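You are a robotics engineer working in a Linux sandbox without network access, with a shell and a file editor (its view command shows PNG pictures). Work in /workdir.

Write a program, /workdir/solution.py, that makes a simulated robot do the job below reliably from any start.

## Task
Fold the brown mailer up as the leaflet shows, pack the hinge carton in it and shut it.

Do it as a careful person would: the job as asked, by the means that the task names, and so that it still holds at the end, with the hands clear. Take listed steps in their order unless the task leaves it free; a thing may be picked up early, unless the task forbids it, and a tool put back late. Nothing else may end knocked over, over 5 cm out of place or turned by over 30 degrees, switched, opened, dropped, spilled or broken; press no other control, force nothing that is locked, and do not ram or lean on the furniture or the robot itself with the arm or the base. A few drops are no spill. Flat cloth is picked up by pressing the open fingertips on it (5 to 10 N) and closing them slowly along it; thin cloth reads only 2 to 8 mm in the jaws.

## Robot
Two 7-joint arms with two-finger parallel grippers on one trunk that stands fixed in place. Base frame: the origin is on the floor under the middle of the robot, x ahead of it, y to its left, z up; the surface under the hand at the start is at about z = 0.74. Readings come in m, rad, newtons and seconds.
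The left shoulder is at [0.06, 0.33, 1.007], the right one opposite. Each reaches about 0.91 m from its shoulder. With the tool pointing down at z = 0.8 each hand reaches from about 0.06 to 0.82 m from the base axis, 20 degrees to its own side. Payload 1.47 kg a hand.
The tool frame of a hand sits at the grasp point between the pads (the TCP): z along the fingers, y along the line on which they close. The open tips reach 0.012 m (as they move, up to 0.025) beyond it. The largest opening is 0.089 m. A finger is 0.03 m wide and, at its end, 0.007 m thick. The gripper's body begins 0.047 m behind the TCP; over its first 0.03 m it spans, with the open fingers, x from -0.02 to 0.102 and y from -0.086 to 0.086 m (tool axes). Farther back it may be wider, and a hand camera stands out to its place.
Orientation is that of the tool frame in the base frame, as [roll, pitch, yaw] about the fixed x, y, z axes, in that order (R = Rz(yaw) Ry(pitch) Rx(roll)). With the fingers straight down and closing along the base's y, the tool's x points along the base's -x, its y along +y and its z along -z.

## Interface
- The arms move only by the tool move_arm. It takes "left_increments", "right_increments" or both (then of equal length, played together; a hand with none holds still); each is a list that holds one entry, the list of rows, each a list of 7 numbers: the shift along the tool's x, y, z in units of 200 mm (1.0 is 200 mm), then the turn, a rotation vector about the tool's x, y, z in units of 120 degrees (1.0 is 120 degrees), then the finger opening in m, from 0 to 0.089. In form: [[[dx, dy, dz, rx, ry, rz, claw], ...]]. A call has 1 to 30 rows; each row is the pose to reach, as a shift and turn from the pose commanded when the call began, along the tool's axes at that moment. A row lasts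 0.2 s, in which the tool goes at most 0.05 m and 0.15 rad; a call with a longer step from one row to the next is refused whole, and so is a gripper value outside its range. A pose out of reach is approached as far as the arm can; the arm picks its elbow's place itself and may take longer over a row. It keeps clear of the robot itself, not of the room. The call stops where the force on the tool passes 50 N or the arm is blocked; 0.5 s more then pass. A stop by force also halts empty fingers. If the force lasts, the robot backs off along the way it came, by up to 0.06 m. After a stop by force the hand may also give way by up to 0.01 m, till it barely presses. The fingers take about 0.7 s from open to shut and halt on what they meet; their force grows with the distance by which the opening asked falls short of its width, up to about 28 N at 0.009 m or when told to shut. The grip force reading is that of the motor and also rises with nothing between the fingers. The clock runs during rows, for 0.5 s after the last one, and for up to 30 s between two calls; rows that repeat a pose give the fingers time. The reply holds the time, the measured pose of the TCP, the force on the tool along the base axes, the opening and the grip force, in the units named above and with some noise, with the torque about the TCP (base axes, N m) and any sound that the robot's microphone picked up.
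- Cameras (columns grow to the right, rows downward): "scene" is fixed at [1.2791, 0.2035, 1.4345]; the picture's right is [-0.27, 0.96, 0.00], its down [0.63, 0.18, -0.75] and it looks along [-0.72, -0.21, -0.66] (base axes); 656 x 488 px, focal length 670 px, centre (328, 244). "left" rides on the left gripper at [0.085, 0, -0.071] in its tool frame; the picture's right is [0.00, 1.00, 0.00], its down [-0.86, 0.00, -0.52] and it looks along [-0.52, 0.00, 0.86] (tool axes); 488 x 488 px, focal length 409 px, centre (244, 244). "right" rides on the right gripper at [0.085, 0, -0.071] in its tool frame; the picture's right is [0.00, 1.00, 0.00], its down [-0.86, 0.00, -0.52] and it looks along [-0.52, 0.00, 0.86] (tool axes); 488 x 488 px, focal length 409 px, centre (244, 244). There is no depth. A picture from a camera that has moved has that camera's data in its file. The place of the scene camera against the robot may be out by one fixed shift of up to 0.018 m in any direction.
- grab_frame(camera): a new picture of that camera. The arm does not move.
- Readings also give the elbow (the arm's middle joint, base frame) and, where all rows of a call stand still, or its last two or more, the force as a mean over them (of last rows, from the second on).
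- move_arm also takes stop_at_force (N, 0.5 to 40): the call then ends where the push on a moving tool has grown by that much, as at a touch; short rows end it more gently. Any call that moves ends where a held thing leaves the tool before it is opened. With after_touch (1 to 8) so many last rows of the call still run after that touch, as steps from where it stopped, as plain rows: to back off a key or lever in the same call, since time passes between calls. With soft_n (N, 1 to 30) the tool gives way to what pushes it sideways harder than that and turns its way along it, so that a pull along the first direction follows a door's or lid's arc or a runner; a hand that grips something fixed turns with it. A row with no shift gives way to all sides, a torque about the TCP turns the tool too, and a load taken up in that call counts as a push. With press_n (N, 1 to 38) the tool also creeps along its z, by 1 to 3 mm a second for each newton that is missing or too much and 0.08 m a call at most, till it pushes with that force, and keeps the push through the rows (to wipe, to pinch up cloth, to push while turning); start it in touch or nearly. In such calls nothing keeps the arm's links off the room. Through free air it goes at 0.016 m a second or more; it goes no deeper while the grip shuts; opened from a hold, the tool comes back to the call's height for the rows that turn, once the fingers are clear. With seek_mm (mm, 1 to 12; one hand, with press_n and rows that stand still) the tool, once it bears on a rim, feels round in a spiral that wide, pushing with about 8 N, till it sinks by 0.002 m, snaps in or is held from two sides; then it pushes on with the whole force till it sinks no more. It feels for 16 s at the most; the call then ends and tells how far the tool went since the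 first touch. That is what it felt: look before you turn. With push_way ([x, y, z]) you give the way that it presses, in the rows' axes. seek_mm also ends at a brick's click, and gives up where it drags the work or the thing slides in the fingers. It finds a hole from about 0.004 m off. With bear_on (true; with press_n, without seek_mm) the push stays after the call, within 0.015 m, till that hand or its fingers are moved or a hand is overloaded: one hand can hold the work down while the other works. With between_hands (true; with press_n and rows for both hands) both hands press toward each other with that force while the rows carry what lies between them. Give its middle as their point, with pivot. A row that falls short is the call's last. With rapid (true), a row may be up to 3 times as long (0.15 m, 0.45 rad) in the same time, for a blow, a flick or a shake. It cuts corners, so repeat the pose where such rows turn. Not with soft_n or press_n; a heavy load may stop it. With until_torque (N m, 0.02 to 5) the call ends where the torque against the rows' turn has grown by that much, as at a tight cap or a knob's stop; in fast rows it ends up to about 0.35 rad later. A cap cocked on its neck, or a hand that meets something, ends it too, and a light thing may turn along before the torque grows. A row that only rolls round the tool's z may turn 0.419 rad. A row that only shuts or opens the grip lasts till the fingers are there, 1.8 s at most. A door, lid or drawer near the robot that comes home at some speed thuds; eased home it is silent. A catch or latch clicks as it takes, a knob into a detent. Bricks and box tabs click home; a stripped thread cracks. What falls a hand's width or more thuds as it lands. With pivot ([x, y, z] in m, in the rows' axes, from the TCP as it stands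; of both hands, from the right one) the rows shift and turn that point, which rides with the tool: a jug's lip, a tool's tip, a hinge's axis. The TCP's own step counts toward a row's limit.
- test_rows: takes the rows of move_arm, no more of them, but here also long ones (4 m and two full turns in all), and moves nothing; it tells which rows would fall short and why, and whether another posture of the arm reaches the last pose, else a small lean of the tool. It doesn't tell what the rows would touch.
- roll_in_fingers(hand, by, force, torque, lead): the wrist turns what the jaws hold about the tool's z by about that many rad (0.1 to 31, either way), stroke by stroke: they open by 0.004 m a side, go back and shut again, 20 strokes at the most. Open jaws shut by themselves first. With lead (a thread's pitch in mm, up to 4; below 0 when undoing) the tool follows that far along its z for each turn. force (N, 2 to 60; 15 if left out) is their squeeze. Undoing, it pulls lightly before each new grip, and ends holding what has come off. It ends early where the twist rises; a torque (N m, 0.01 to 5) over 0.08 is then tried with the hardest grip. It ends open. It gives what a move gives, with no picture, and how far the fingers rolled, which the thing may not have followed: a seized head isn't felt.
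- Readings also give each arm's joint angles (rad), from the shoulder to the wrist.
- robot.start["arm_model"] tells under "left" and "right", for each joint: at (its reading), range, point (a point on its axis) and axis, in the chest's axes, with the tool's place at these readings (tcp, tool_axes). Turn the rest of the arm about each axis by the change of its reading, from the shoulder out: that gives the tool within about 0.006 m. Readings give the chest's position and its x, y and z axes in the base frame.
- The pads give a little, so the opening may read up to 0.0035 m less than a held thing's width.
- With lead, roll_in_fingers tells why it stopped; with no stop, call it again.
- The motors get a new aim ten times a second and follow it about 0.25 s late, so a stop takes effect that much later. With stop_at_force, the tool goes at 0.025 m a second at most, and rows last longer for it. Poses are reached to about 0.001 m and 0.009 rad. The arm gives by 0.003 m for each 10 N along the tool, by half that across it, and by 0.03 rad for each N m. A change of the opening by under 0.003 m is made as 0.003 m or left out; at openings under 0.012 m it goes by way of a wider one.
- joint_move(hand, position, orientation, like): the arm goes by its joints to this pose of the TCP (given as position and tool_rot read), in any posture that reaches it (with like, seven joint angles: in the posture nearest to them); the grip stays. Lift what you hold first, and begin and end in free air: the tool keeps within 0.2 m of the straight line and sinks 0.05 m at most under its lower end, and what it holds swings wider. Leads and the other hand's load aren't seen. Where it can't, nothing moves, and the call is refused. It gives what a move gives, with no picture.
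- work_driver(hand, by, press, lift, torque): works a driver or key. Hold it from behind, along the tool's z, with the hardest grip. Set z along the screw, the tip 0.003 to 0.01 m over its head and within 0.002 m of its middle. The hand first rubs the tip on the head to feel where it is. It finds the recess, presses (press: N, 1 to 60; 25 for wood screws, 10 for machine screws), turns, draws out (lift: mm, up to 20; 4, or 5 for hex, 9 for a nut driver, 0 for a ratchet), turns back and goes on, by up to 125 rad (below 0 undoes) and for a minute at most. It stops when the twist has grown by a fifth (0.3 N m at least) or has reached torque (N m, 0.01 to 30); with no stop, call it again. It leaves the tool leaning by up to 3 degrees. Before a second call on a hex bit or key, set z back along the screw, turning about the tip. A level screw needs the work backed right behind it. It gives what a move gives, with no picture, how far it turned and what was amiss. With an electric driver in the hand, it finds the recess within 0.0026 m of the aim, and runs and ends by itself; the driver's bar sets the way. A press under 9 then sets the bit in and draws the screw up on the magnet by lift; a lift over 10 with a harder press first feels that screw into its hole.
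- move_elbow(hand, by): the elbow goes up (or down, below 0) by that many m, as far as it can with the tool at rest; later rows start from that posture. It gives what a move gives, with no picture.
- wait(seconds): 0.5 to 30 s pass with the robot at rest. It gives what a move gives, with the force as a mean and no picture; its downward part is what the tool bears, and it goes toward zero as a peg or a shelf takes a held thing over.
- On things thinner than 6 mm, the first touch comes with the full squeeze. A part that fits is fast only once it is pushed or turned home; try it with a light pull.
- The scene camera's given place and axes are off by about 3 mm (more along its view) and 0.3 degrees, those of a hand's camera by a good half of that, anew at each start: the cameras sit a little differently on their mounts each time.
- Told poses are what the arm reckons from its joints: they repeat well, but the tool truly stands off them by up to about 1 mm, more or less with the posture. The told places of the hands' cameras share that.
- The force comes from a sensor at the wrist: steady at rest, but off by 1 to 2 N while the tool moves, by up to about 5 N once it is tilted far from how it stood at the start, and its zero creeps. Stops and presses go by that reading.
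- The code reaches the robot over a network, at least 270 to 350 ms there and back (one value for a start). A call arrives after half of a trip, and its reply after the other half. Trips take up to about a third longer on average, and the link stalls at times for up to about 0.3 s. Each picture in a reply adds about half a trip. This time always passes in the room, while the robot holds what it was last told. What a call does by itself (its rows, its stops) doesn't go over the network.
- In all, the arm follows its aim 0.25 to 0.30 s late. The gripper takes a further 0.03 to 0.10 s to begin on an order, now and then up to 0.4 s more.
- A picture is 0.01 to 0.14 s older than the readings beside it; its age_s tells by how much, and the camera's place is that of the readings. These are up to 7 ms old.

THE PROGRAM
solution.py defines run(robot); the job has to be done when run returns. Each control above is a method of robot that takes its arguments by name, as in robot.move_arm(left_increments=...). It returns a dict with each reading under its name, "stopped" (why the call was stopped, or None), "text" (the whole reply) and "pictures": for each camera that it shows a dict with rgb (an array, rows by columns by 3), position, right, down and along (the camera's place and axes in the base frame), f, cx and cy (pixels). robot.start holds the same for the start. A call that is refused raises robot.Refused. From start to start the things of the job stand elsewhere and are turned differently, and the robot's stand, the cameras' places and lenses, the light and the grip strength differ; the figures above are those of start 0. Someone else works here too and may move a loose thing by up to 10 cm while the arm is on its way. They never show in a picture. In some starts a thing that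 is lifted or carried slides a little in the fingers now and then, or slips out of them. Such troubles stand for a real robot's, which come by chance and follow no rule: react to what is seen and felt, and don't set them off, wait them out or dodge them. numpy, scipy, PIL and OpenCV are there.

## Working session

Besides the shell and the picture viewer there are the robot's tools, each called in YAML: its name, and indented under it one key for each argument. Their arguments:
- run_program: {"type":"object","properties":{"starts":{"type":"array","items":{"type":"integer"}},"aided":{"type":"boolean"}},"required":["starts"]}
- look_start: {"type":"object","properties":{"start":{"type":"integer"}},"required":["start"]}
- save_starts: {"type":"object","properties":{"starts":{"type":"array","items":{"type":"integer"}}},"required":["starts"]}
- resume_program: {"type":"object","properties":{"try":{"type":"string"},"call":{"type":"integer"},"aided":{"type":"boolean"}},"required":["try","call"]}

Start 0 reads:
clock: 0.0
left_position: [0.4372, 0.1525, 1.0371]
left_tool_rot: [-3.142, 0.0, 3.141]
left_contact_force: [0.0, 0.0, 0.0]
left_wrist_torque: [0.0, 0.0, 0.0]
left_opening: 0.0888
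left_finger_force: 0.1
left_joint angles: [0.953, -0.239, -0.461, 2.063, -0.11, 1.295, -2.608]
left_elbow: [0.065, 0.363, 1.3031]
right_position: [0.567, -0.2313, 0.9933]
right_tool_rot: [-3.141, 0.0, 3.142]
right_contact_force: [0.0, 0.0, 0.0]
right_wrist_torque: [0.0, 0.0, 0.0]
right_opening: 0.0888
right_finger_force: 0.1
right_joint angles: [-0.995, 0.679, 1.548, 1.752, -0.689, 1.414, -2.468]
right_elbow: [0.2051, -0.4571, 1.234]
chest position: [-0.0001, -0.0001, 1.007]
chest axes: [[1.0, -0.0002, 0.0], [0.0002, 1.0, 0.0], [0.0, 0.0, 1.0]]
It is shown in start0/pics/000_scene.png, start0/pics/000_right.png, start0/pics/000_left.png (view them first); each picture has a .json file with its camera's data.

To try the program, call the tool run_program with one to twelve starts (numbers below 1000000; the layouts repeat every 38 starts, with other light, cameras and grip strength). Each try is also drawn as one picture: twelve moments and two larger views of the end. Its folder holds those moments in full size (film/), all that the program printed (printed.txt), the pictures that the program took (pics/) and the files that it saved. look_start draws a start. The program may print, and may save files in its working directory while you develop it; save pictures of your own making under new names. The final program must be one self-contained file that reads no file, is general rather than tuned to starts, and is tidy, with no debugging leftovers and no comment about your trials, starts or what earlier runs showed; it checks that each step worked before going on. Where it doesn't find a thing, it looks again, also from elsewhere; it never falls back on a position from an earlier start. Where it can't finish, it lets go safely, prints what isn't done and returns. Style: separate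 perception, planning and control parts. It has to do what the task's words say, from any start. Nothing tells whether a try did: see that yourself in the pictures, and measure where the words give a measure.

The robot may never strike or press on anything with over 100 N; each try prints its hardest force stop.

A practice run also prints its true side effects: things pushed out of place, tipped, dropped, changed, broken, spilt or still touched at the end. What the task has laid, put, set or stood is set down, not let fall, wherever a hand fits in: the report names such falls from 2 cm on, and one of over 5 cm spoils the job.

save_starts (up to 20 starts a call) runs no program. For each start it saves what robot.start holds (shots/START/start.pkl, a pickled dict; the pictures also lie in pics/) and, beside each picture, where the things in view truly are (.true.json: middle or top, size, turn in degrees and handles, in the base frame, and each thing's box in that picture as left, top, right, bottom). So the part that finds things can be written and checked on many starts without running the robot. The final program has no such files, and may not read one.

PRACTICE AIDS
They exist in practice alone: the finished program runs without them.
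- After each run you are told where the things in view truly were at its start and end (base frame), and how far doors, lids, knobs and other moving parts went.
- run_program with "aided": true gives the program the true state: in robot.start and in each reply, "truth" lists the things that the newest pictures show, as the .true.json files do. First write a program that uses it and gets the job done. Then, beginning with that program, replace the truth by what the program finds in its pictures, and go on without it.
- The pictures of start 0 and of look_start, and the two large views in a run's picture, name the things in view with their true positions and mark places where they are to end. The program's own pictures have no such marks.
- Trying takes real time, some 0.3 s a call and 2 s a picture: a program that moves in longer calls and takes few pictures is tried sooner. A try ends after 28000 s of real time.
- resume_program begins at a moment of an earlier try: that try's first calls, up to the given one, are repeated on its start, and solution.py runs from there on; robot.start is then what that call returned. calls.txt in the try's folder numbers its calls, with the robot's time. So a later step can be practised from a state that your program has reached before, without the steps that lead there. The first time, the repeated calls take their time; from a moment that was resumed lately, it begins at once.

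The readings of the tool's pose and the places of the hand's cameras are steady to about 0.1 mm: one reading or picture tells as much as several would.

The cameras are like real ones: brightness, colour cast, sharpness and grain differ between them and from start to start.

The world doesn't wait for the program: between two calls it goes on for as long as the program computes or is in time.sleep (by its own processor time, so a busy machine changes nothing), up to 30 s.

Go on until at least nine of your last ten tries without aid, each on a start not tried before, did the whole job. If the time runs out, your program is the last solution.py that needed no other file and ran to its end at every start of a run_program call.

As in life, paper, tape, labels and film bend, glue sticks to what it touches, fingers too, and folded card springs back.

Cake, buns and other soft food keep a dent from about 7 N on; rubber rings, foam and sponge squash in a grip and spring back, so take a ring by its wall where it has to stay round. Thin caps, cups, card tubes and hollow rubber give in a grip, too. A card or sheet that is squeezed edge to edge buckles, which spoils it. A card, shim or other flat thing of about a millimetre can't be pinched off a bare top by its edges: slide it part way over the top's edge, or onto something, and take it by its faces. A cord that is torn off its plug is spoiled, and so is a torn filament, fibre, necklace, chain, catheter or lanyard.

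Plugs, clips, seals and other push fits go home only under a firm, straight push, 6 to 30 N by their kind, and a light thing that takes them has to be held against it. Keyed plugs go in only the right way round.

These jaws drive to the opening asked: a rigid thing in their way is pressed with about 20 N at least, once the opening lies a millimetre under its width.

```bash
cd /workdir; ls -laR . | head -50; cat start0/pics/*.json; nproc; free -g; python3 -V
```

```text
.:
total 16
drwxr-xr-x  4 agent agent 4096 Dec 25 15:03 .
drwxr-xr-x 22 root  root  4096 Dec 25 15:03 ..
drwxr-xr-x  2 agent agent 4096 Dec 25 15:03 pics
drwxr-xr-x  3 agent agent 4096 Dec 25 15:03 start0

./pics:
total 8
drwxr-xr-x 2 agent agent 4096 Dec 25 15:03 .
drwxr-xr-x 4 agent agent 4096 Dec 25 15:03 ..

./start0:
total 12
drwxr-xr-x 3 agent agent 4096 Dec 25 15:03 .
drwxr-xr-x 4 agent agent 4096 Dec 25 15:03 ..
drwxr-xr-x 2 agent agent 4096 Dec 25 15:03 pics

./start0/pics:
total 1148
drwxr-xr-x 2 agent agent   4096 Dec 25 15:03 .
drwxr-xr-x 3 agent agent   4096 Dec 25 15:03 ..
-rw-r--r-- 1 agent agent    193 Jan  1  1970 000_left.json
-rw-r--r-- 1 agent agent 325456 Jan  1  1970 000_left.png
-rw-r--r-- 1 agent agent    198 Jan  1  1970 000_right.json
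-rw-r--r-- 1 agent agent 352891 Jan  1  1970 000_right.png
-rw-r--r-- 1 agent agent    198 Jan  1  1970 000_scene.json
-rw-r--r-- 1 agent agent 467992 Jan  1  1970 000_scene.png
{"position": [0.3523, 0.1524, 1.1072], "right": [-0.0, 1.0, -0.0008], "down": [0.8558, 0.0005, 0.5173], "along": [0.5173, -0.0007, -0.8558], "f": 409.0, "cx": 244.0, "cy": 244.0, "age_s": 0.03}{"position": [0.4819, -0.2319, 1.0633], "right": [-0.0003, 1.0, -0.0006], "down": [0.8558, 0.0006, 0.5173], "along": [0.5173, -0.0004, -0.8558], "f": 409.0, "cx": 244.0, "cy": 244.0, "age_s": 0.047}{"position": [1.2791, 0.2035, 1.4345], "right": [-0.2749, 0.9615, 0.0], "down": [0.6341, 0.1813, -0.7517], "along": [-0.7228, -0.2066, -0.6595], "f": 670.4, "cx": 328.0, "cy": 244.0, "age_s": 0.035}2
               total        used        free      shared  buff/cache   available
Mem:               3           0           3           0           0           3
Swap:              0           0           0
Python 3.13.15
```

View /workdir/start0/pics/000_scene.png

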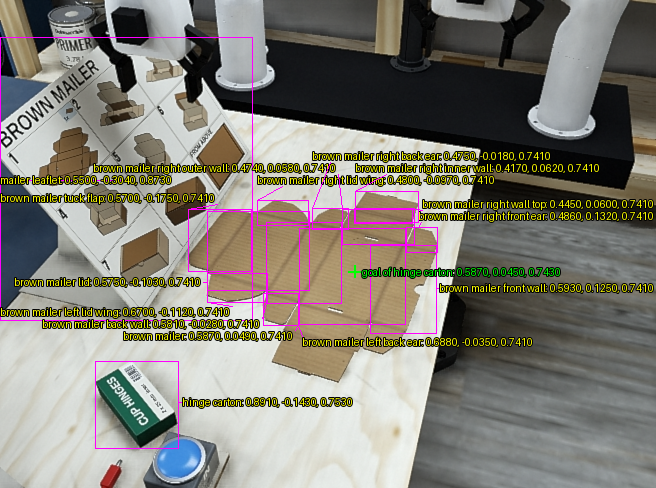

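View /workdir/start0/pics/000_right.png

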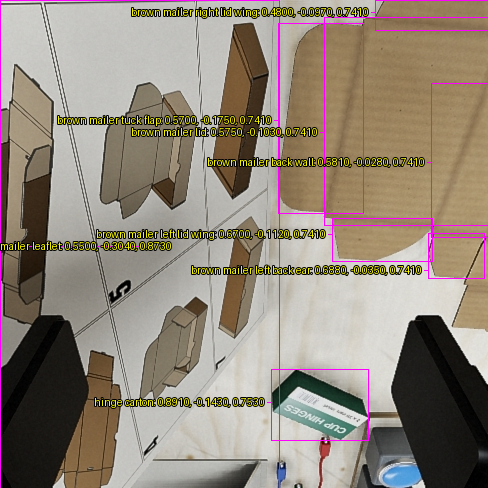

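View /workdir/start0/pics/000_left.png

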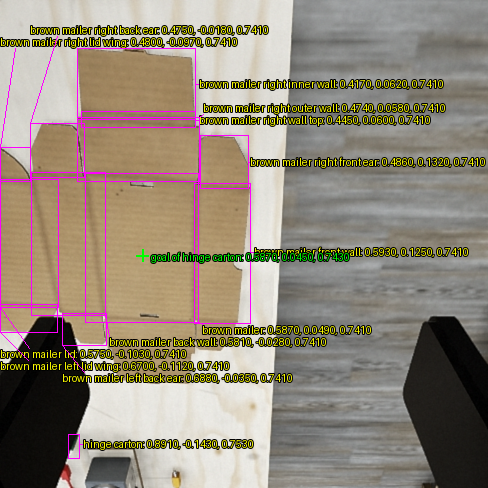

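save_starts:
  starts: [0,1,2,3,4,5,6,7,8,9,10,11,12,13,14,15,16,17,18,19]

```text
shots/0: start.pkl, pics/000_scene.true.json, pics/000_right.true.json, pics/000_left.true.json
shots/1: start.pkl, pics/000_scene.true.json, pics/000_right.true.json, pics/000_left.true.json
shots/2: start.pkl, pics/000_scene.true.json, pics/000_right.true.json, pics/000_left.true.json
shots/3: start.pkl, pics/000_scene.true.json, pics/000_right.true.json, pics/000_left.true.json
shots/4: start.pkl, pics/000_scene.true.json, pics/000_right.true.json, pics/000_left.true.json
shots/5: start.pkl, pics/000_scene.true.json, pics/000_right.true.json, pics/000_left.true.json
shots/6: start.pkl, pics/000_scene.true.json, pics/000_right.true.json, pics/000_left.true.json
shots/7: start.pkl, pics/000_scene.true.json, pics/000_right.true.json, pics/000_left.true.json
shots/8: start.pkl, pics/000_scene.true.json, pics/000_right.true.json, pics/000_left.true.json
shots/9: start.pkl, pics/000_scene.true.json, pics/000_right.true.json, pics/000_left.true.json
shots/10: start.pkl, pics/000_scene.true.json, pics/000_right.true.json, pics/000_left.true.json
shots/11: start.pkl, pics/000_scene.true.json, pics/000_right.true.json, pics/000_left.true.json
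shots/12: start.pkl, pics/000_scene.true.json, pics/000_right.true.json, pics/000_left.true.json
shots/13: start.pkl, pics/000_scene.true.json, pics/000_right.true.json, pics/000_left.true.json
shots/14: start.pkl, pics/000_scene.true.json, pics/000_right.true.json, pics/000_left.true.json
shots/15: start.pkl, pics/000_scene.true.json, pics/000_right.true.json, pics/000_left.true.json
shots/16: start.pkl, pics/000_scene.true.json, pics/000_right.true.json, pics/000_left.true.json
shots/17: start.pkl, pics/000_scene.true.json, pics/000_right.true.json, pics/000_left.true.json
shots/18: start.pkl, pics/000_scene.true.json, pics/000_right.true.json, pics/000_left.true.json
shots/19: start.pkl, pics/000_scene.true.json, pics/000_right.true.json, pics/000_left.true.json
```

```bash
cd /workdir; ls -R shots/0; cat shots/0/pics/000_scene.true.json; echo; python3 -c "
import pickle
d=pickle.load(open('shots/0/start.pkl','rb'))
for k,v in d.items():
    if k=='pictures':
        for c,p in v.items(): print(c,{a:(b if a!='rgb' else b.shape) for a,b in p.items()})
    else: print(k,':',v)
"; pip list 2>/dev/null
```

```text
shots/0:
pics
start.pkl

shots/0/pics:
000_left.json
000_left.png
000_left.true.json
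000_right.json
000_right.png
000_right.true.json
000_scene.json
000_scene.png
000_scene.true.json
{"time_s": 0.0, "things": [{"name": "brown mailer", "centre": [0.587, 0.049, 0.741], "size": [0.176, 0.103, 0.003], "yaw": 176.0, "tilt": 0, "foot_top_z": [0.74, 0.743], "box": [299, 228, 405, 324]}, {"name": "hinge carton", "centre": [0.891, -0.143, 0.753], "size": [0.1, 0.05, 0.026], "yaw": -122.0, "tilt": 0, "foot_top_z": [0.74, 0.766], "box": [95, 361, 178, 448]}, {"name": "brown mailer inside", "top": [0.587, 0.045, 0.743], "size": [0.132, 0.076], "yaw": 176.0}, {"name": "mailer leaflet", "centre": [0.55, -0.304, 0.873], "size": [0.42, 0.193, 0.265], "yaw": 180.0, "tilt": 0, "foot_top_z": [0.74, 1.005], "box": [0, 37, 252, 320]}, {"name": "brown mailer tuck flap", "centre": [0.57, -0.175, 0.741], "handles": [[0.569, -0.189, 0.741]], "moves": "turns", "axis": [-1.0, 0.08, 0.0], "pivot": [0.572, -0.153, 0.741], "now": -0.0, "shut_open": [90.0, 0.0], "box": [188, 209, 251, 271]}, {"name": "brown mailer lid", "centre": [0.575, -0.103, 0.741], "moves": "turns", "axis": [-1.0, 0.08, 0.0], "pivot": [0.579, -0.053, 0.741], "now": -0.0, "shut_open": [90.0, 0.0], "box": [207, 211, 309, 290]}, {"name": "brown mailer left lid wing", "centre": [0.67, -0.112, 0.741], "handles": [[0.685, -0.124, 0.741]], "moves": "turns", "axis": [-0.08, -1.0, 0.0], "pivot": [0.652, -0.108, 0.741], "now": 0.0, "shut_open": [90.0, 0.0], "box": [207, 273, 267, 302]}, {"name": "brown mailer right lid wing", "centre": [0.48, -0.097, 0.741], "handles": [[0.464, -0.106, 0.741]], "moves": "turns", "axis": [0.08, 1.0, 0.0], "pivot": [0.499, -0.096, 0.741], "now": 0.0, "shut_open": [90.0, 0.0], "box": [257, 200, 308, 225]}, {"name": "brown mailer right front ear", "centre": [0.486, 0.132, 0.741], "handles": [[0.469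, 0.13, 0.741]], "moves": "turns", "axis": [0.08, 1.0, 0.0], "pivot": [0.509, 0.133, 0.741], "now": -0.0, "shut_open": [90.0, 0.0], "box": [406, 227, 437, 252]}, {"name": "brown mailer right inner wall", "centre": [0.417, 0.062, 0.741], "handles": [[0.4, 0.063, 0.741]], "moves": "turns", "axis": [0.08, 1.0, 0.0], "pivot": [0.442, 0.06, 0.741], "now": 0.0, "shut_open": [90.0, 0.0], "box": [355, 191, 418, 222]}, {"name": "brown mailer right wall top", "centre": [0.445, 0.06, 0.741], "moves": "turns", "axis": [0.08, 1.0, 0.0], "pivot": [0.448, 0.06, 0.741], "now": -0.0, "shut_open": [90.0, 0.0], "box": [354, 208, 412, 223]}, {"name": "brown mailer right outer wall", "centre": [0.474, 0.058, 0.741], "moves": "turns", "axis": [0.08, 1.0, 0.0], "pivot": [0.499, 0.056, 0.741], "now": -0.0, "shut_open": [90.0, 0.0], "box": [342, 209, 414, 244]}, {"name": "brown mailer back wall", "centre": [0.581, -0.028, 0.741], "moves": "turns", "axis": [-1.0, 0.08, 0.0], "pivot": [0.583, -0.003, 0.741], "now": -0.0, "shut_open": [90.0, 0.0], "box": [266, 222, 341, 303]}, {"name": "brown mailer front wall", "centre": [0.593, 0.125, 0.741], "moves": "turns", "axis": [1.0, -0.08, 0.0], "pivot": [0.591, 0.1, 0.741], "now": 0.0, "shut_open": [90.0, 0.0], "box": [370, 245, 436, 333]}, {"name": "brown mailer left back ear", "centre": [0.688, -0.035, 0.741], "handles": [[0.706, -0.033, 0.741]], "moves": "turns", "axis": [-0.08, -1.0, 0.0], "pivot": [0.666, -0.035, 0.741], "now": 0.0, "shut_open": [90.0, 0.0], "box": [263, 293, 298, 325]}, {"name": "brown mailer right back ear", "centre": [0.475, -0.018, 0.741], "handles": [[0.458, -0.013, 0.741]], "moves": "turns", "axis": [0.08, 1.0, 0.0], "pivot": [0.497, -0.022, 0.741], "now": 0.0, "shut_open": [90.0, 0.0], "box": [312, 208, 348, 229]}]}
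stopped : None
text : clock: 0.0
left_position: [0.4372, 0.1525, 1.0371]
left_tool_rot: [-3.142, 0.0, 3.141]
left_contact_force: [0.0, 0.0, 0.0]
left_wrist_torque: [0.0, 0.0, 0.0]
left_opening: 0.0888
left_finger_force: 0.1
left_joint angles: [0.953, -0.239, -0.461, 2.063, -0.11, 1.295, -2.608]
left_elbow: [0.065, 0.363, 1.3031]
right_position: [0.567, -0.2313, 0.9933]
right_tool_rot: [-3.141, 0.0, 3.142]
right_contact_force: [0.0, 0.0, 0.0]
right_wrist_torque: [0.0, 0.0, 0.0]
right_opening: 0.0888
right_finger_force: 0.1
right_joint angles: [-0.995, 0.679, 1.548, 1.752, -0.689, 1.414, -2.468]
right_elbow: [0.2051, -0.4571, 1.234]
chest position: [-0.0001, -0.0001, 1.007]
chest axes: [[1.0, -0.0002, 0.0], [0.0002, 1.0, 0.0], [0.0, 0.0, 1.0]]
clock : 0.0
left_position : [0.4372, 0.1525, 1.0371]
left_tool_rot : [-3.142, 0.0, 3.141]
left_contact_force : [0.0, 0.0, 0.0]
left_wrist_torque : [0.0, 0.0, 0.0]
left_opening : 0.0888
left_finger_force : 0.1
left_joint angles : [0.953, -0.239, -0.461, 2.063, -0.11, 1.295, -2.608]
left_elbow : [0.065, 0.363, 1.3031]
right_position : [0.567, -0.2313, 0.9933]
right_tool_rot : [-3.141, 0.0, 3.142]
right_contact_force : [0.0, 0.0, 0.0]
right_wrist_torque : [0.0, 0.0, 0.0]
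right_opening : 0.0888
right_finger_force : 0.1
right_joint angles : [-0.995, 0.679, 1.548, 1.752, -0.689, 1.414, -2.468]
right_elbow : [0.2051, -0.4571, 1.234]
chest position : [-0.0001, -0.0001, 1.007]
chest axes : [[1.0, -0.0002, 0.0], [0.0002, 1.0, 0.0], [0.0, 0.0, 1.0]]
scene {'position': array([1.2791, 0.2035, 1.4345]), 'right': array([-0.2749,  0.9615,  0.    ]), 'down': array([ 0.6341,  0.1813, -0.7517]), 'along': array([-0.7228, -0.2066, -0.6595]), 'f': 670.4, 'cx': 328.0, 'cy': 244.0, 'age_s': 0.035, 'rgb': (488, 656, 3)}
right {'position': array([ 0.4819, -0.2319,  1.0633]), 'right': array([-3.e-04,  1.e+00, -6.e-04]), 'down': array([8.558e-01, 6.000e-04, 5.173e-01]), 'along': array([ 5.173e-01, -4.000e-04, -8.558e-01]), 'f': 409.0, 'cx': 244.0, 'cy': 244.0, 'age_s': 0.047, 'rgb': (488, 488, 3)}
left {'position': array([0.3523, 0.1524, 1.1072]), 'right': array([-0.e+00,  1.e+00, -8.e-04]), 'down': array([8.558e-01, 5.000e-04, 5.173e-01]), 'along': array([ 5.173e-01, -7.000e-04, -8.558e-01]), 'f': 409.0, 'cx': 244.0, 'cy': 244.0, 'age_s': 0.03, 'rgb': (488, 488, 3)}
arm_model : {'left': {'at': [0.95295, -0.23824, -0.46007, 2.06211, -0.10926, 1.29469, -2.60787], 'range': [[-3.05433, 3.05433], [-2.02458, 2.05949], [-3.05433, 3.05433], [-0.05236, 3.15905], [-3.05433, 3.05433], [-1.65806, 3.10669], [-3.05433, 3.05433]], 'point': [[0.06, 0.33, 0.0], [0.06, 0.33, 0.0], [0.0199, 0.3864, 0.2847], [0.0654, 0.3626, 0.2958], [0.3714, 0.1914, 0.2768], [0.3714, 0.1914, 0.2768], [0.4369, 0.1527, 0.1798]], 'axis': [[0.0, 0.0, -1.0], [0.8151, 0.5793, 0.0], [0.1367, -0.1924, -0.9718], [0.4805, 0.8707, -0.1048], [-0.8283, 0.4898, 0.272], [0.5091, 0.8607, 0.0002], [-0.0006, 0.0001, 1.0]], 'slides': [False, False, False, False, False, False, False], 'tcp': [0.437, 0.1527, 0.03], 'tool_axes':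 [[-1.0, 0.0004, -0.0006], [0.0004, 1.0, -0.0001], [0.0006, -0.0001, -1.0]]}, 'right': {'at': [-0.99571, 0.67963, 1.54776, 1.75301, -0.68923, 1.41407, -2.46859], 'range': [[-3.05433, 3.05433], [-2.02458, 2.05949], [-3.05433, 3.05433], [-0.05236, 3.15905], [-3.05433, 3.05433], [-1.65806, 3.10669], [-3.05433, 3.05433]], 'point': [[0.06, -0.33, 0.0], [0.06, -0.33, 0.0], [0.1602, -0.4845, 0.2279], [0.2047, -0.4568, 0.2271], [0.5073, -0.2787, 0.2331], [0.5073, -0.2787, 0.2331], [0.5668, -0.2313, 0.1361]], 'axis': [[0.0, 0.0, 1.0], [0.8391, 0.544, 0.0], [0.3419, -0.5274, 0.7778], [-0.4037, 0.665, 0.6283], [0.7726, 0.6156, -0.1552], [-0.6232, 0.7821, 0.0002], [0.0006, 0.0007, -1.0]], 'slides': [False, False, False, False, False, False, False], 'tcp': [0.5669, -0.2312, -0.0137], 'tool_axes': [[-1.0, 0.0002, -0.0006], [0.0002, 1.0, 0.0007], [0.0006, 0.0007, -1.0]]}}
```

save_starts:
  starts: [20,21,22,23,24,25,26,27,28,29,30,31,32,33,34,35,36,37]

```text
shots/20: start.pkl, pics/000_scene.true.json, pics/000_right.true.json, pics/000_left.true.json
shots/21: start.pkl, pics/000_scene.true.json, pics/000_right.true.json, pics/000_left.true.json
shots/22: start.pkl, pics/000_scene.true.json, pics/000_right.true.json, pics/000_left.true.json
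shots/23: start.pkl, pics/000_scene.true.json, pics/000_right.true.json, pics/000_left.true.json
shots/24: start.pkl, pics/000_scene.true.json, pics/000_right.true.json, pics/000_left.true.json
shots/25: start.pkl, pics/000_scene.true.json, pics/000_right.true.json, pics/000_left.true.json
shots/26: start.pkl, pics/000_scene.true.json, pics/000_right.true.json, pics/000_left.true.json
shots/27: start.pkl, pics/000_scene.true.json, pics/000_right.true.json, pics/000_left.true.json
shots/28: start.pkl, pics/000_scene.true.json, pics/000_right.true.json, pics/000_left.true.json
shots/29: start.pkl, pics/000_scene.true.json, pics/000_right.true.json, pics/000_left.true.json
shots/30: start.pkl, pics/000_scene.true.json, pics/000_right.true.json, pics/000_left.true.json
shots/31: start.pkl, pics/000_scene.true.json, pics/000_right.true.json, pics/000_left.true.json
shots/32: start.pkl, pics/000_scene.true.json, pics/000_right.true.json, pics/000_left.true.json
shots/33: start.pkl, pics/000_scene.true.json, pics/000_right.true.json, pics/000_left.true.json
shots/34: start.pkl, pics/000_scene.true.json, pics/000_right.true.json, pics/000_left.true.json
shots/35: start.pkl, pics/000_scene.true.json, pics/000_right.true.json, pics/000_left.true.json
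shots/36: start.pkl, pics/000_scene.true.json, pics/000_right.true.json, pics/000_left.true.json
shots/37: start.pkl, pics/000_scene.true.json, pics/000_right.true.json, pics/000_left.true.json
```

```bash
cd /workdir; python3 -c "
import pickle,json,numpy as np
from PIL import Image
for s in range(38):
    T={}
    for c in ['scene','left','right']:
        for t in json.load(open(f'shots/{s}/pics/000_{c}.true.json'))['things']: T[t['name']]=t
    d=pickle.load(open(f'shots/{s}/start.pkl','rb'))
    print(s,[ (n[:14],t['centre'],t['size'],t['yaw']) for n,t in T.items() if 'size' in t and 'centre' in t])
for k in range(4):
    W=Image.new('RGB',(656*3,488*4))
    for i in range(12):
        s=k*12+i
        if s<38: W.paste(Image.open(f'shots/{s}/pics/000_scene.png'),(656*(i%3),488*(i//3)))
    W.save(f'pics/all{k}.png')
"; python3 -c "import scipy,cv2,numpy;print(scipy.__version__,cv2.__version__,numpy.__version__)"; python3 -c "import matplotlib"; python3 -c "import mujoco"; which gcc g++
```

```text
0 [('brown mailer', [0.587, 0.049, 0.741], [0.176, 0.103, 0.003], 176.0), ('hinge carton', [0.891, -0.143, 0.753], [0.1, 0.05, 0.026], -122.0), ('mailer leaflet', [0.55, -0.304, 0.873], [0.42, 0.193, 0.265], 180.0)]
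1 [('brown mailer', [0.656, 0.236, 0.741], [0.176, 0.103, 0.003], 156.0), ('hinge carton', [0.809, 0.033, 0.753], [0.1, 0.05, 0.026], 6.0), ('square brown t', [0.51, -0.585, 0.746], [0.053, 0.053, 0.012], 0.0), ('square white t', [0.525, -0.67, 0.746], [0.053, 0.053, 0.012], 0.0), ('small white ti', [0.425, -0.61, 0.746], [0.025, 0.025, 0.012], 0.0), ('mosaic sample', [0.71, -0.501, 0.817], [0.248, 0.127, 0.154], 0.0), ('short teal til', [0.453, -0.685, 0.746], [0.053, 0.025, 0.012], 90.0), ('square teal ti', [0.525, -0.755, 0.746], [0.053, 0.053, 0.012], 0.0), ('short brown ti', [0.385, -0.755, 0.746], [0.053, 0.025, 0.012], 90.0)]
2 [('brown mailer', [0.612, 0.033, 0.741], [0.176, 0.103, 0.003], 174.0), ('hinge carton', [0.872, -0.114, 0.753], [0.1, 0.05, 0.026], -47.0), ('mailer leaflet', [0.6, -0.354, 0.873], [0.42, 0.193, 0.265], 180.0)]
3 [('brown mailer', [0.59, -0.043, 0.741], [0.176, 0.103, 0.003], 170.0), ('hinge carton', [0.761, -0.188, 0.753], [0.1, 0.05, 0.026], 154.0), ('mailer leaflet', [0.543, -0.396, 0.873], [0.42, 0.193, 0.265], 179.0)]
4 [('brown mailer', [0.533, 0.128, 0.741], [0.176, 0.103, 0.003], 178.0), ('hinge carton', [0.812, 0.08, 0.753], [0.1, 0.05, 0.026], 30.0), ('mailer leaflet', [0.619, -0.233, 0.873], [0.42, 0.193, 0.265], -176.0)]
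5 [('brown mailer', [0.514, 0.163, 0.741], [0.176, 0.103, 0.003], 152.0), ('hinge carton', [0.802, -0.012, 0.753], [0.1, 0.05, 0.026], -128.0), ('mailer leaflet', [0.565, -0.197, 0.873], [0.42, 0.193, 0.265], 179.0)]
6 [('brown mailer', [0.549, 0.071, 0.741], [0.176, 0.103, 0.003], -152.0), ('hinge carton', [0.811, -0.112, 0.753], [0.1, 0.05, 0.026], -34.0), ('mailer leaflet', [0.561, -0.297, 0.873], [0.42, 0.193, 0.265], -179.0)]
7 [('brown mailer', [0.588, 0.042, 0.741], [0.176, 0.103, 0.003], 162.0), ('hinge carton', [0.813, -0.007, 0.753], [0.1, 0.05, 0.026], -99.0), ('mailer leaflet', [0.55, -0.304, 0.873], [0.42, 0.193, 0.265], 180.0)]
8 [('brown mailer', [0.583, 0.188, 0.741], [0.176, 0.103, 0.003], -175.0), ('hinge carton', [0.824, -0.01, 0.753], [0.1, 0.05, 0.026], 104.0), ('mailer leaflet', [0.6, -0.204, 0.873], [0.42, 0.193, 0.265], 180.0)]
9 [('brown mailer', [0.571, 0.079, 0.741], [0.176, 0.103, 0.003], -148.0), ('hinge carton', [0.822, -0.091, 0.753], [0.1, 0.05, 0.026], -113.0), ('mailer leaflet', [0.57, -0.298, 0.873], [0.42, 0.193, 0.265], -179.0)]
10 [('brown mailer', [0.59, 0.07, 0.742], [0.176, 0.103, 0.003], 146.0), ('hinge carton', [0.792, -0.078, 0.753], [0.1, 0.05, 0.026], -49.0), ('mailer leaflet', [0.55, -0.304, 0.873], [0.42, 0.193, 0.265], 180.0)]
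11 [('brown mailer', [0.536, 0.232, 0.741], [0.176, 0.103, 0.003], -152.0), ('hinge carton', [0.86, 0.157, 0.753], [0.1, 0.05, 0.026], -18.0), ('mailer leaflet', [0.55, -0.154, 0.873], [0.42, 0.193, 0.265], 180.0)]
12 [('brown mailer', [0.622, 0.167, 0.741], [0.176, 0.103, 0.003], 173.0), ('hinge carton', [0.807, -0.029, 0.753], [0.1, 0.05, 0.026], 91.0), ('square brown t', [0.46, -0.635, 0.746], [0.053, 0.053, 0.012], 0.0), ('mosaic sample', [0.66, -0.551, 0.817], [0.248, 0.127, 0.154], 0.0), ('square white t', [0.475, -0.72, 0.746], [0.053, 0.053, 0.012], 0.0), ('small white ti', [0.375, -0.66, 0.746], [0.025, 0.025, 0.012], 0.0), ('short teal til', [0.403, -0.735, 0.746], [0.053, 0.025, 0.012], 90.0), ('square teal ti', [0.475, -0.805, 0.746], [0.053, 0.053, 0.012], 0.0), ('laying grid', [0.66, -0.765, 0.748], [0.248, 0.136, 0.016], 0.0), ('short brown ti', [0.335, -0.805, 0.746], [0.053, 0.025, 0.012], 90.0)]
13 [('brown mailer', [0.517, 0.046, 0.741], [0.176, 0.103, 0.003], 160.0), ('hinge carton', [0.854, -0.036, 0.753], [0.1, 0.05, 0.026], -166.0), ('mailer leaflet', [0.55, -0.304, 0.873], [0.42, 0.193, 0.265], 180.0)]
14 [('brown mailer', [0.636, 0.238, 0.741], [0.176, 0.103, 0.003], 164.0), ('hinge carton', [0.797, 0.051, 0.753], [0.1, 0.05, 0.026], 160.0), ('mosaic sample', [0.66, -0.501, 0.817], [0.248, 0.127, 0.154], 0.0), ('square brown t', [0.46, -0.585, 0.746], [0.053, 0.053, 0.012], 0.0), ('square white t', [0.475, -0.67, 0.746], [0.053, 0.053, 0.012], 0.0), ('small white ti', [0.375, -0.61, 0.746], [0.025, 0.025, 0.012], 0.0), ('short teal til', [0.403, -0.685, 0.746], [0.053, 0.025, 0.012], 90.0), ('square teal ti', [0.475, -0.755, 0.746], [0.053, 0.053, 0.012], 0.0), ('laying grid', [0.66, -0.715, 0.748], [0.248, 0.136, 0.016], 0.0), ('short brown ti',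 [0.335, -0.755, 0.746], [0.053, 0.025, 0.012], 90.0)]
15 [('brown mailer', [0.444, 0.098, 0.741], [0.176, 0.103, 0.003], 149.0), ('hinge carton', [0.793, -0.01, 0.753], [0.1, 0.05, 0.026], -68.0), ('mailer leaflet', [0.55, -0.254, 0.873], [0.42, 0.193, 0.265], 180.0)]
16 [('brown mailer', [0.543, 0.054, 0.741], [0.176, 0.103, 0.003], -176.0), ('hinge carton', [0.849, -0.09, 0.753], [0.1, 0.05, 0.026], -131.0), ('mailer leaflet', [0.55, -0.304, 0.873], [0.42, 0.193, 0.265], 180.0)]
17 [('brown mailer', [0.563, 0.032, 0.741], [0.176, 0.103, 0.003], -148.0), ('hinge carton', [0.827, -0.032, 0.753], [0.1, 0.05, 0.026], 56.0), ('mailer leaflet', [0.55, -0.304, 0.873], [0.42, 0.193, 0.265], 180.0)]
18 [('brown mailer', [0.503, 0.088, 0.741], [0.176, 0.103, 0.003], 156.0), ('hinge carton', [0.822, 0.025, 0.753], [0.1, 0.05, 0.026], 4.0), ('mailer leaflet', [0.55, -0.254, 0.873], [0.42, 0.193, 0.265], 180.0)]
19 [('brown mailer', [0.518, 0.156, 0.741], [0.176, 0.103, 0.003], -180.0), ('hinge carton', [0.778, -0.02, 0.753], [0.1, 0.05, 0.026], -34.0), ('mailer leaflet', [0.55, -0.204, 0.873], [0.42, 0.193, 0.265], 180.0)]
20 [('brown mailer', [0.567, 0.058, 0.741], [0.176, 0.103, 0.003], -175.0), ('hinge carton', [0.804, -0.068, 0.753], [0.1, 0.05, 0.026], -10.0), ('mailer leaflet', [0.55, -0.304, 0.873], [0.42, 0.193, 0.265], 180.0)]
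21 [('brown mailer', [0.525, 0.146, 0.741], [0.176, 0.103, 0.003], 176.0), ('hinge carton', [0.766, 0.042, 0.753], [0.1, 0.05, 0.026], 168.0), ('mailer leaflet', [0.55, -0.204, 0.873], [0.42, 0.193, 0.265], 180.0)]
22 [('brown mailer', [0.59, 0.059, 0.741], [0.176, 0.103, 0.003], 148.0), ('hinge carton', [0.815, -0.093, 0.753], [0.1, 0.05, 0.026], -14.0), ('mailer leaflet', [0.54, -0.303, 0.873], [0.42, 0.193, 0.265], 180.0)]
23 [('brown mailer', [0.557, 0.088, 0.741], [0.176, 0.103, 0.003], -176.0), ('hinge carton', [0.817, -0.037, 0.753], [0.1, 0.05, 0.026], -10.0), ('mailer leaflet', [0.55, -0.304, 0.873], [0.42, 0.193, 0.265], 180.0)]
24 [('brown mailer', [0.566, 0.059, 0.741], [0.176, 0.103, 0.003], -179.0), ('hinge carton', [0.816, -0.001, 0.753], [0.1, 0.05, 0.026], -17.0), ('mailer leaflet', [0.55, -0.304, 0.873], [0.42, 0.193, 0.265], 180.0)]
25 [('brown mailer', [0.651, 0.168, 0.741], [0.176, 0.103, 0.003], 147.0), ('hinge carton', [0.872, 0.034, 0.753], [0.1, 0.05, 0.026], -76.0), ('mailer leaflet', [0.603, -0.201, 0.873], [0.42, 0.193, 0.265], -179.0)]
26 [('brown mailer', [0.566, 0.087, 0.741], [0.176, 0.103, 0.003], 168.0), ('hinge carton', [0.818, -0.034, 0.753], [0.1, 0.05, 0.026], 160.0), ('mailer leaflet', [0.554, -0.302, 0.873], [0.42, 0.193, 0.265], 180.0)]
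27 [('brown mailer', [0.544, 0.103, 0.741], [0.176, 0.103, 0.003], 171.0), ('hinge carton', [0.832, -0.027, 0.753], [0.1, 0.05, 0.026], -33.0), ('mailer leaflet', [0.592, -0.252, 0.873], [0.42, 0.193, 0.265], -180.0)]
28 [('brown mailer', [0.496, 0.002, 0.741], [0.176, 0.103, 0.003], 173.0), ('hinge carton', [0.774, -0.115, 0.753], [0.1, 0.05, 0.026], -86.0), ('mailer leaflet', [0.55, -0.354, 0.873], [0.42, 0.193, 0.265], 180.0)]
29 [('brown mailer', [0.611, 0.126, 0.741], [0.176, 0.103, 0.003], -179.0), ('hinge carton', [0.831, -0.1, 0.753], [0.1, 0.05, 0.026], 158.0), ('mailer leaflet', [0.55, -0.254, 0.873], [0.42, 0.193, 0.265], 180.0)]
30 [('brown mailer', [0.613, 0.053, 0.741], [0.176, 0.103, 0.003], 163.0), ('hinge carton', [0.753, -0.097, 0.753], [0.1, 0.05, 0.026], 38.0), ('mailer leaflet', [0.55, -0.304, 0.873], [0.42, 0.193, 0.265], 180.0)]
31 [('brown mailer', [0.615, 0.117, 0.741], [0.176, 0.103, 0.003], 171.0), ('hinge carton', [0.896, -0.133, 0.753], [0.1, 0.05, 0.026], -97.0), ('mailer leaflet', [0.615, -0.247, 0.873], [0.42, 0.193, 0.265], 180.0)]
32 [('brown mailer', [0.635, 0.216, 0.741], [0.176, 0.103, 0.003], 172.0), ('hinge carton', [0.865, 0.028, 0.753], [0.1, 0.05, 0.026], -145.0), ('mailer leaflet', [0.65, -0.154, 0.873], [0.42, 0.193, 0.265], 180.0)]
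33 [('brown mailer', [0.516, -0.019, 0.741], [0.176, 0.103, 0.003], 126.0), ('hinge carton', [0.716, -0.169, 0.753], [0.1, 0.05, 0.026], 175.0), ('mailer leaflet', [0.55, -0.354, 0.873], [0.42, 0.193, 0.265], 180.0)]
34 [('brown mailer', [0.614, 0.223, 0.741], [0.176, 0.103, 0.003], -176.0), ('hinge carton', [0.85, 0.03, 0.753], [0.1, 0.05, 0.026], 144.0), ('mailer leaflet', [0.65, -0.154, 0.873], [0.42, 0.193, 0.265], 180.0)]
35 [('brown mailer', [0.592, 0.082, 0.741], [0.176, 0.103, 0.003], -173.0), ('hinge carton', [0.858, -0.039, 0.753], [0.1, 0.05, 0.026], 17.0), ('mailer leaflet', [0.55, -0.304, 0.873], [0.42, 0.193, 0.265], 180.0)]
36 [('brown mailer', [0.581, 0.005, 0.741], [0.176, 0.103, 0.003], 175.0), ('hinge carton', [0.746, -0.151, 0.753], [0.1, 0.05, 0.026], 98.0), ('mailer leaflet', [0.564, -0.347, 0.873], [0.42, 0.193, 0.265], 180.0)]
37 [('brown mailer', [0.58, -0.028, 0.741], [0.176, 0.103, 0.003], 149.0), ('hinge carton', [0.835, -0.124, 0.753], [0.1, 0.05, 0.026], 145.0), ('mailer leaflet', [0.54, -0.399, 0.873], [0.42, 0.193, 0.265], -180.0)]
1.16.1 4.12.0 2.3.5Traceback (most recent call last):
  File "<string>", line 1, in <module>
    import matplotlib
ModuleNotFoundError: No module named 'matplotlib'
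which: no gcc in (/usr/local/sbin:/usr/local/bin:/usr/sbin:/usr/bin:/sbin:/bin)
which: no g++ in (/usr/local/sbin:/usr/local/bin:/usr/sbin:/usr/bin:/sbin:/bin)
```

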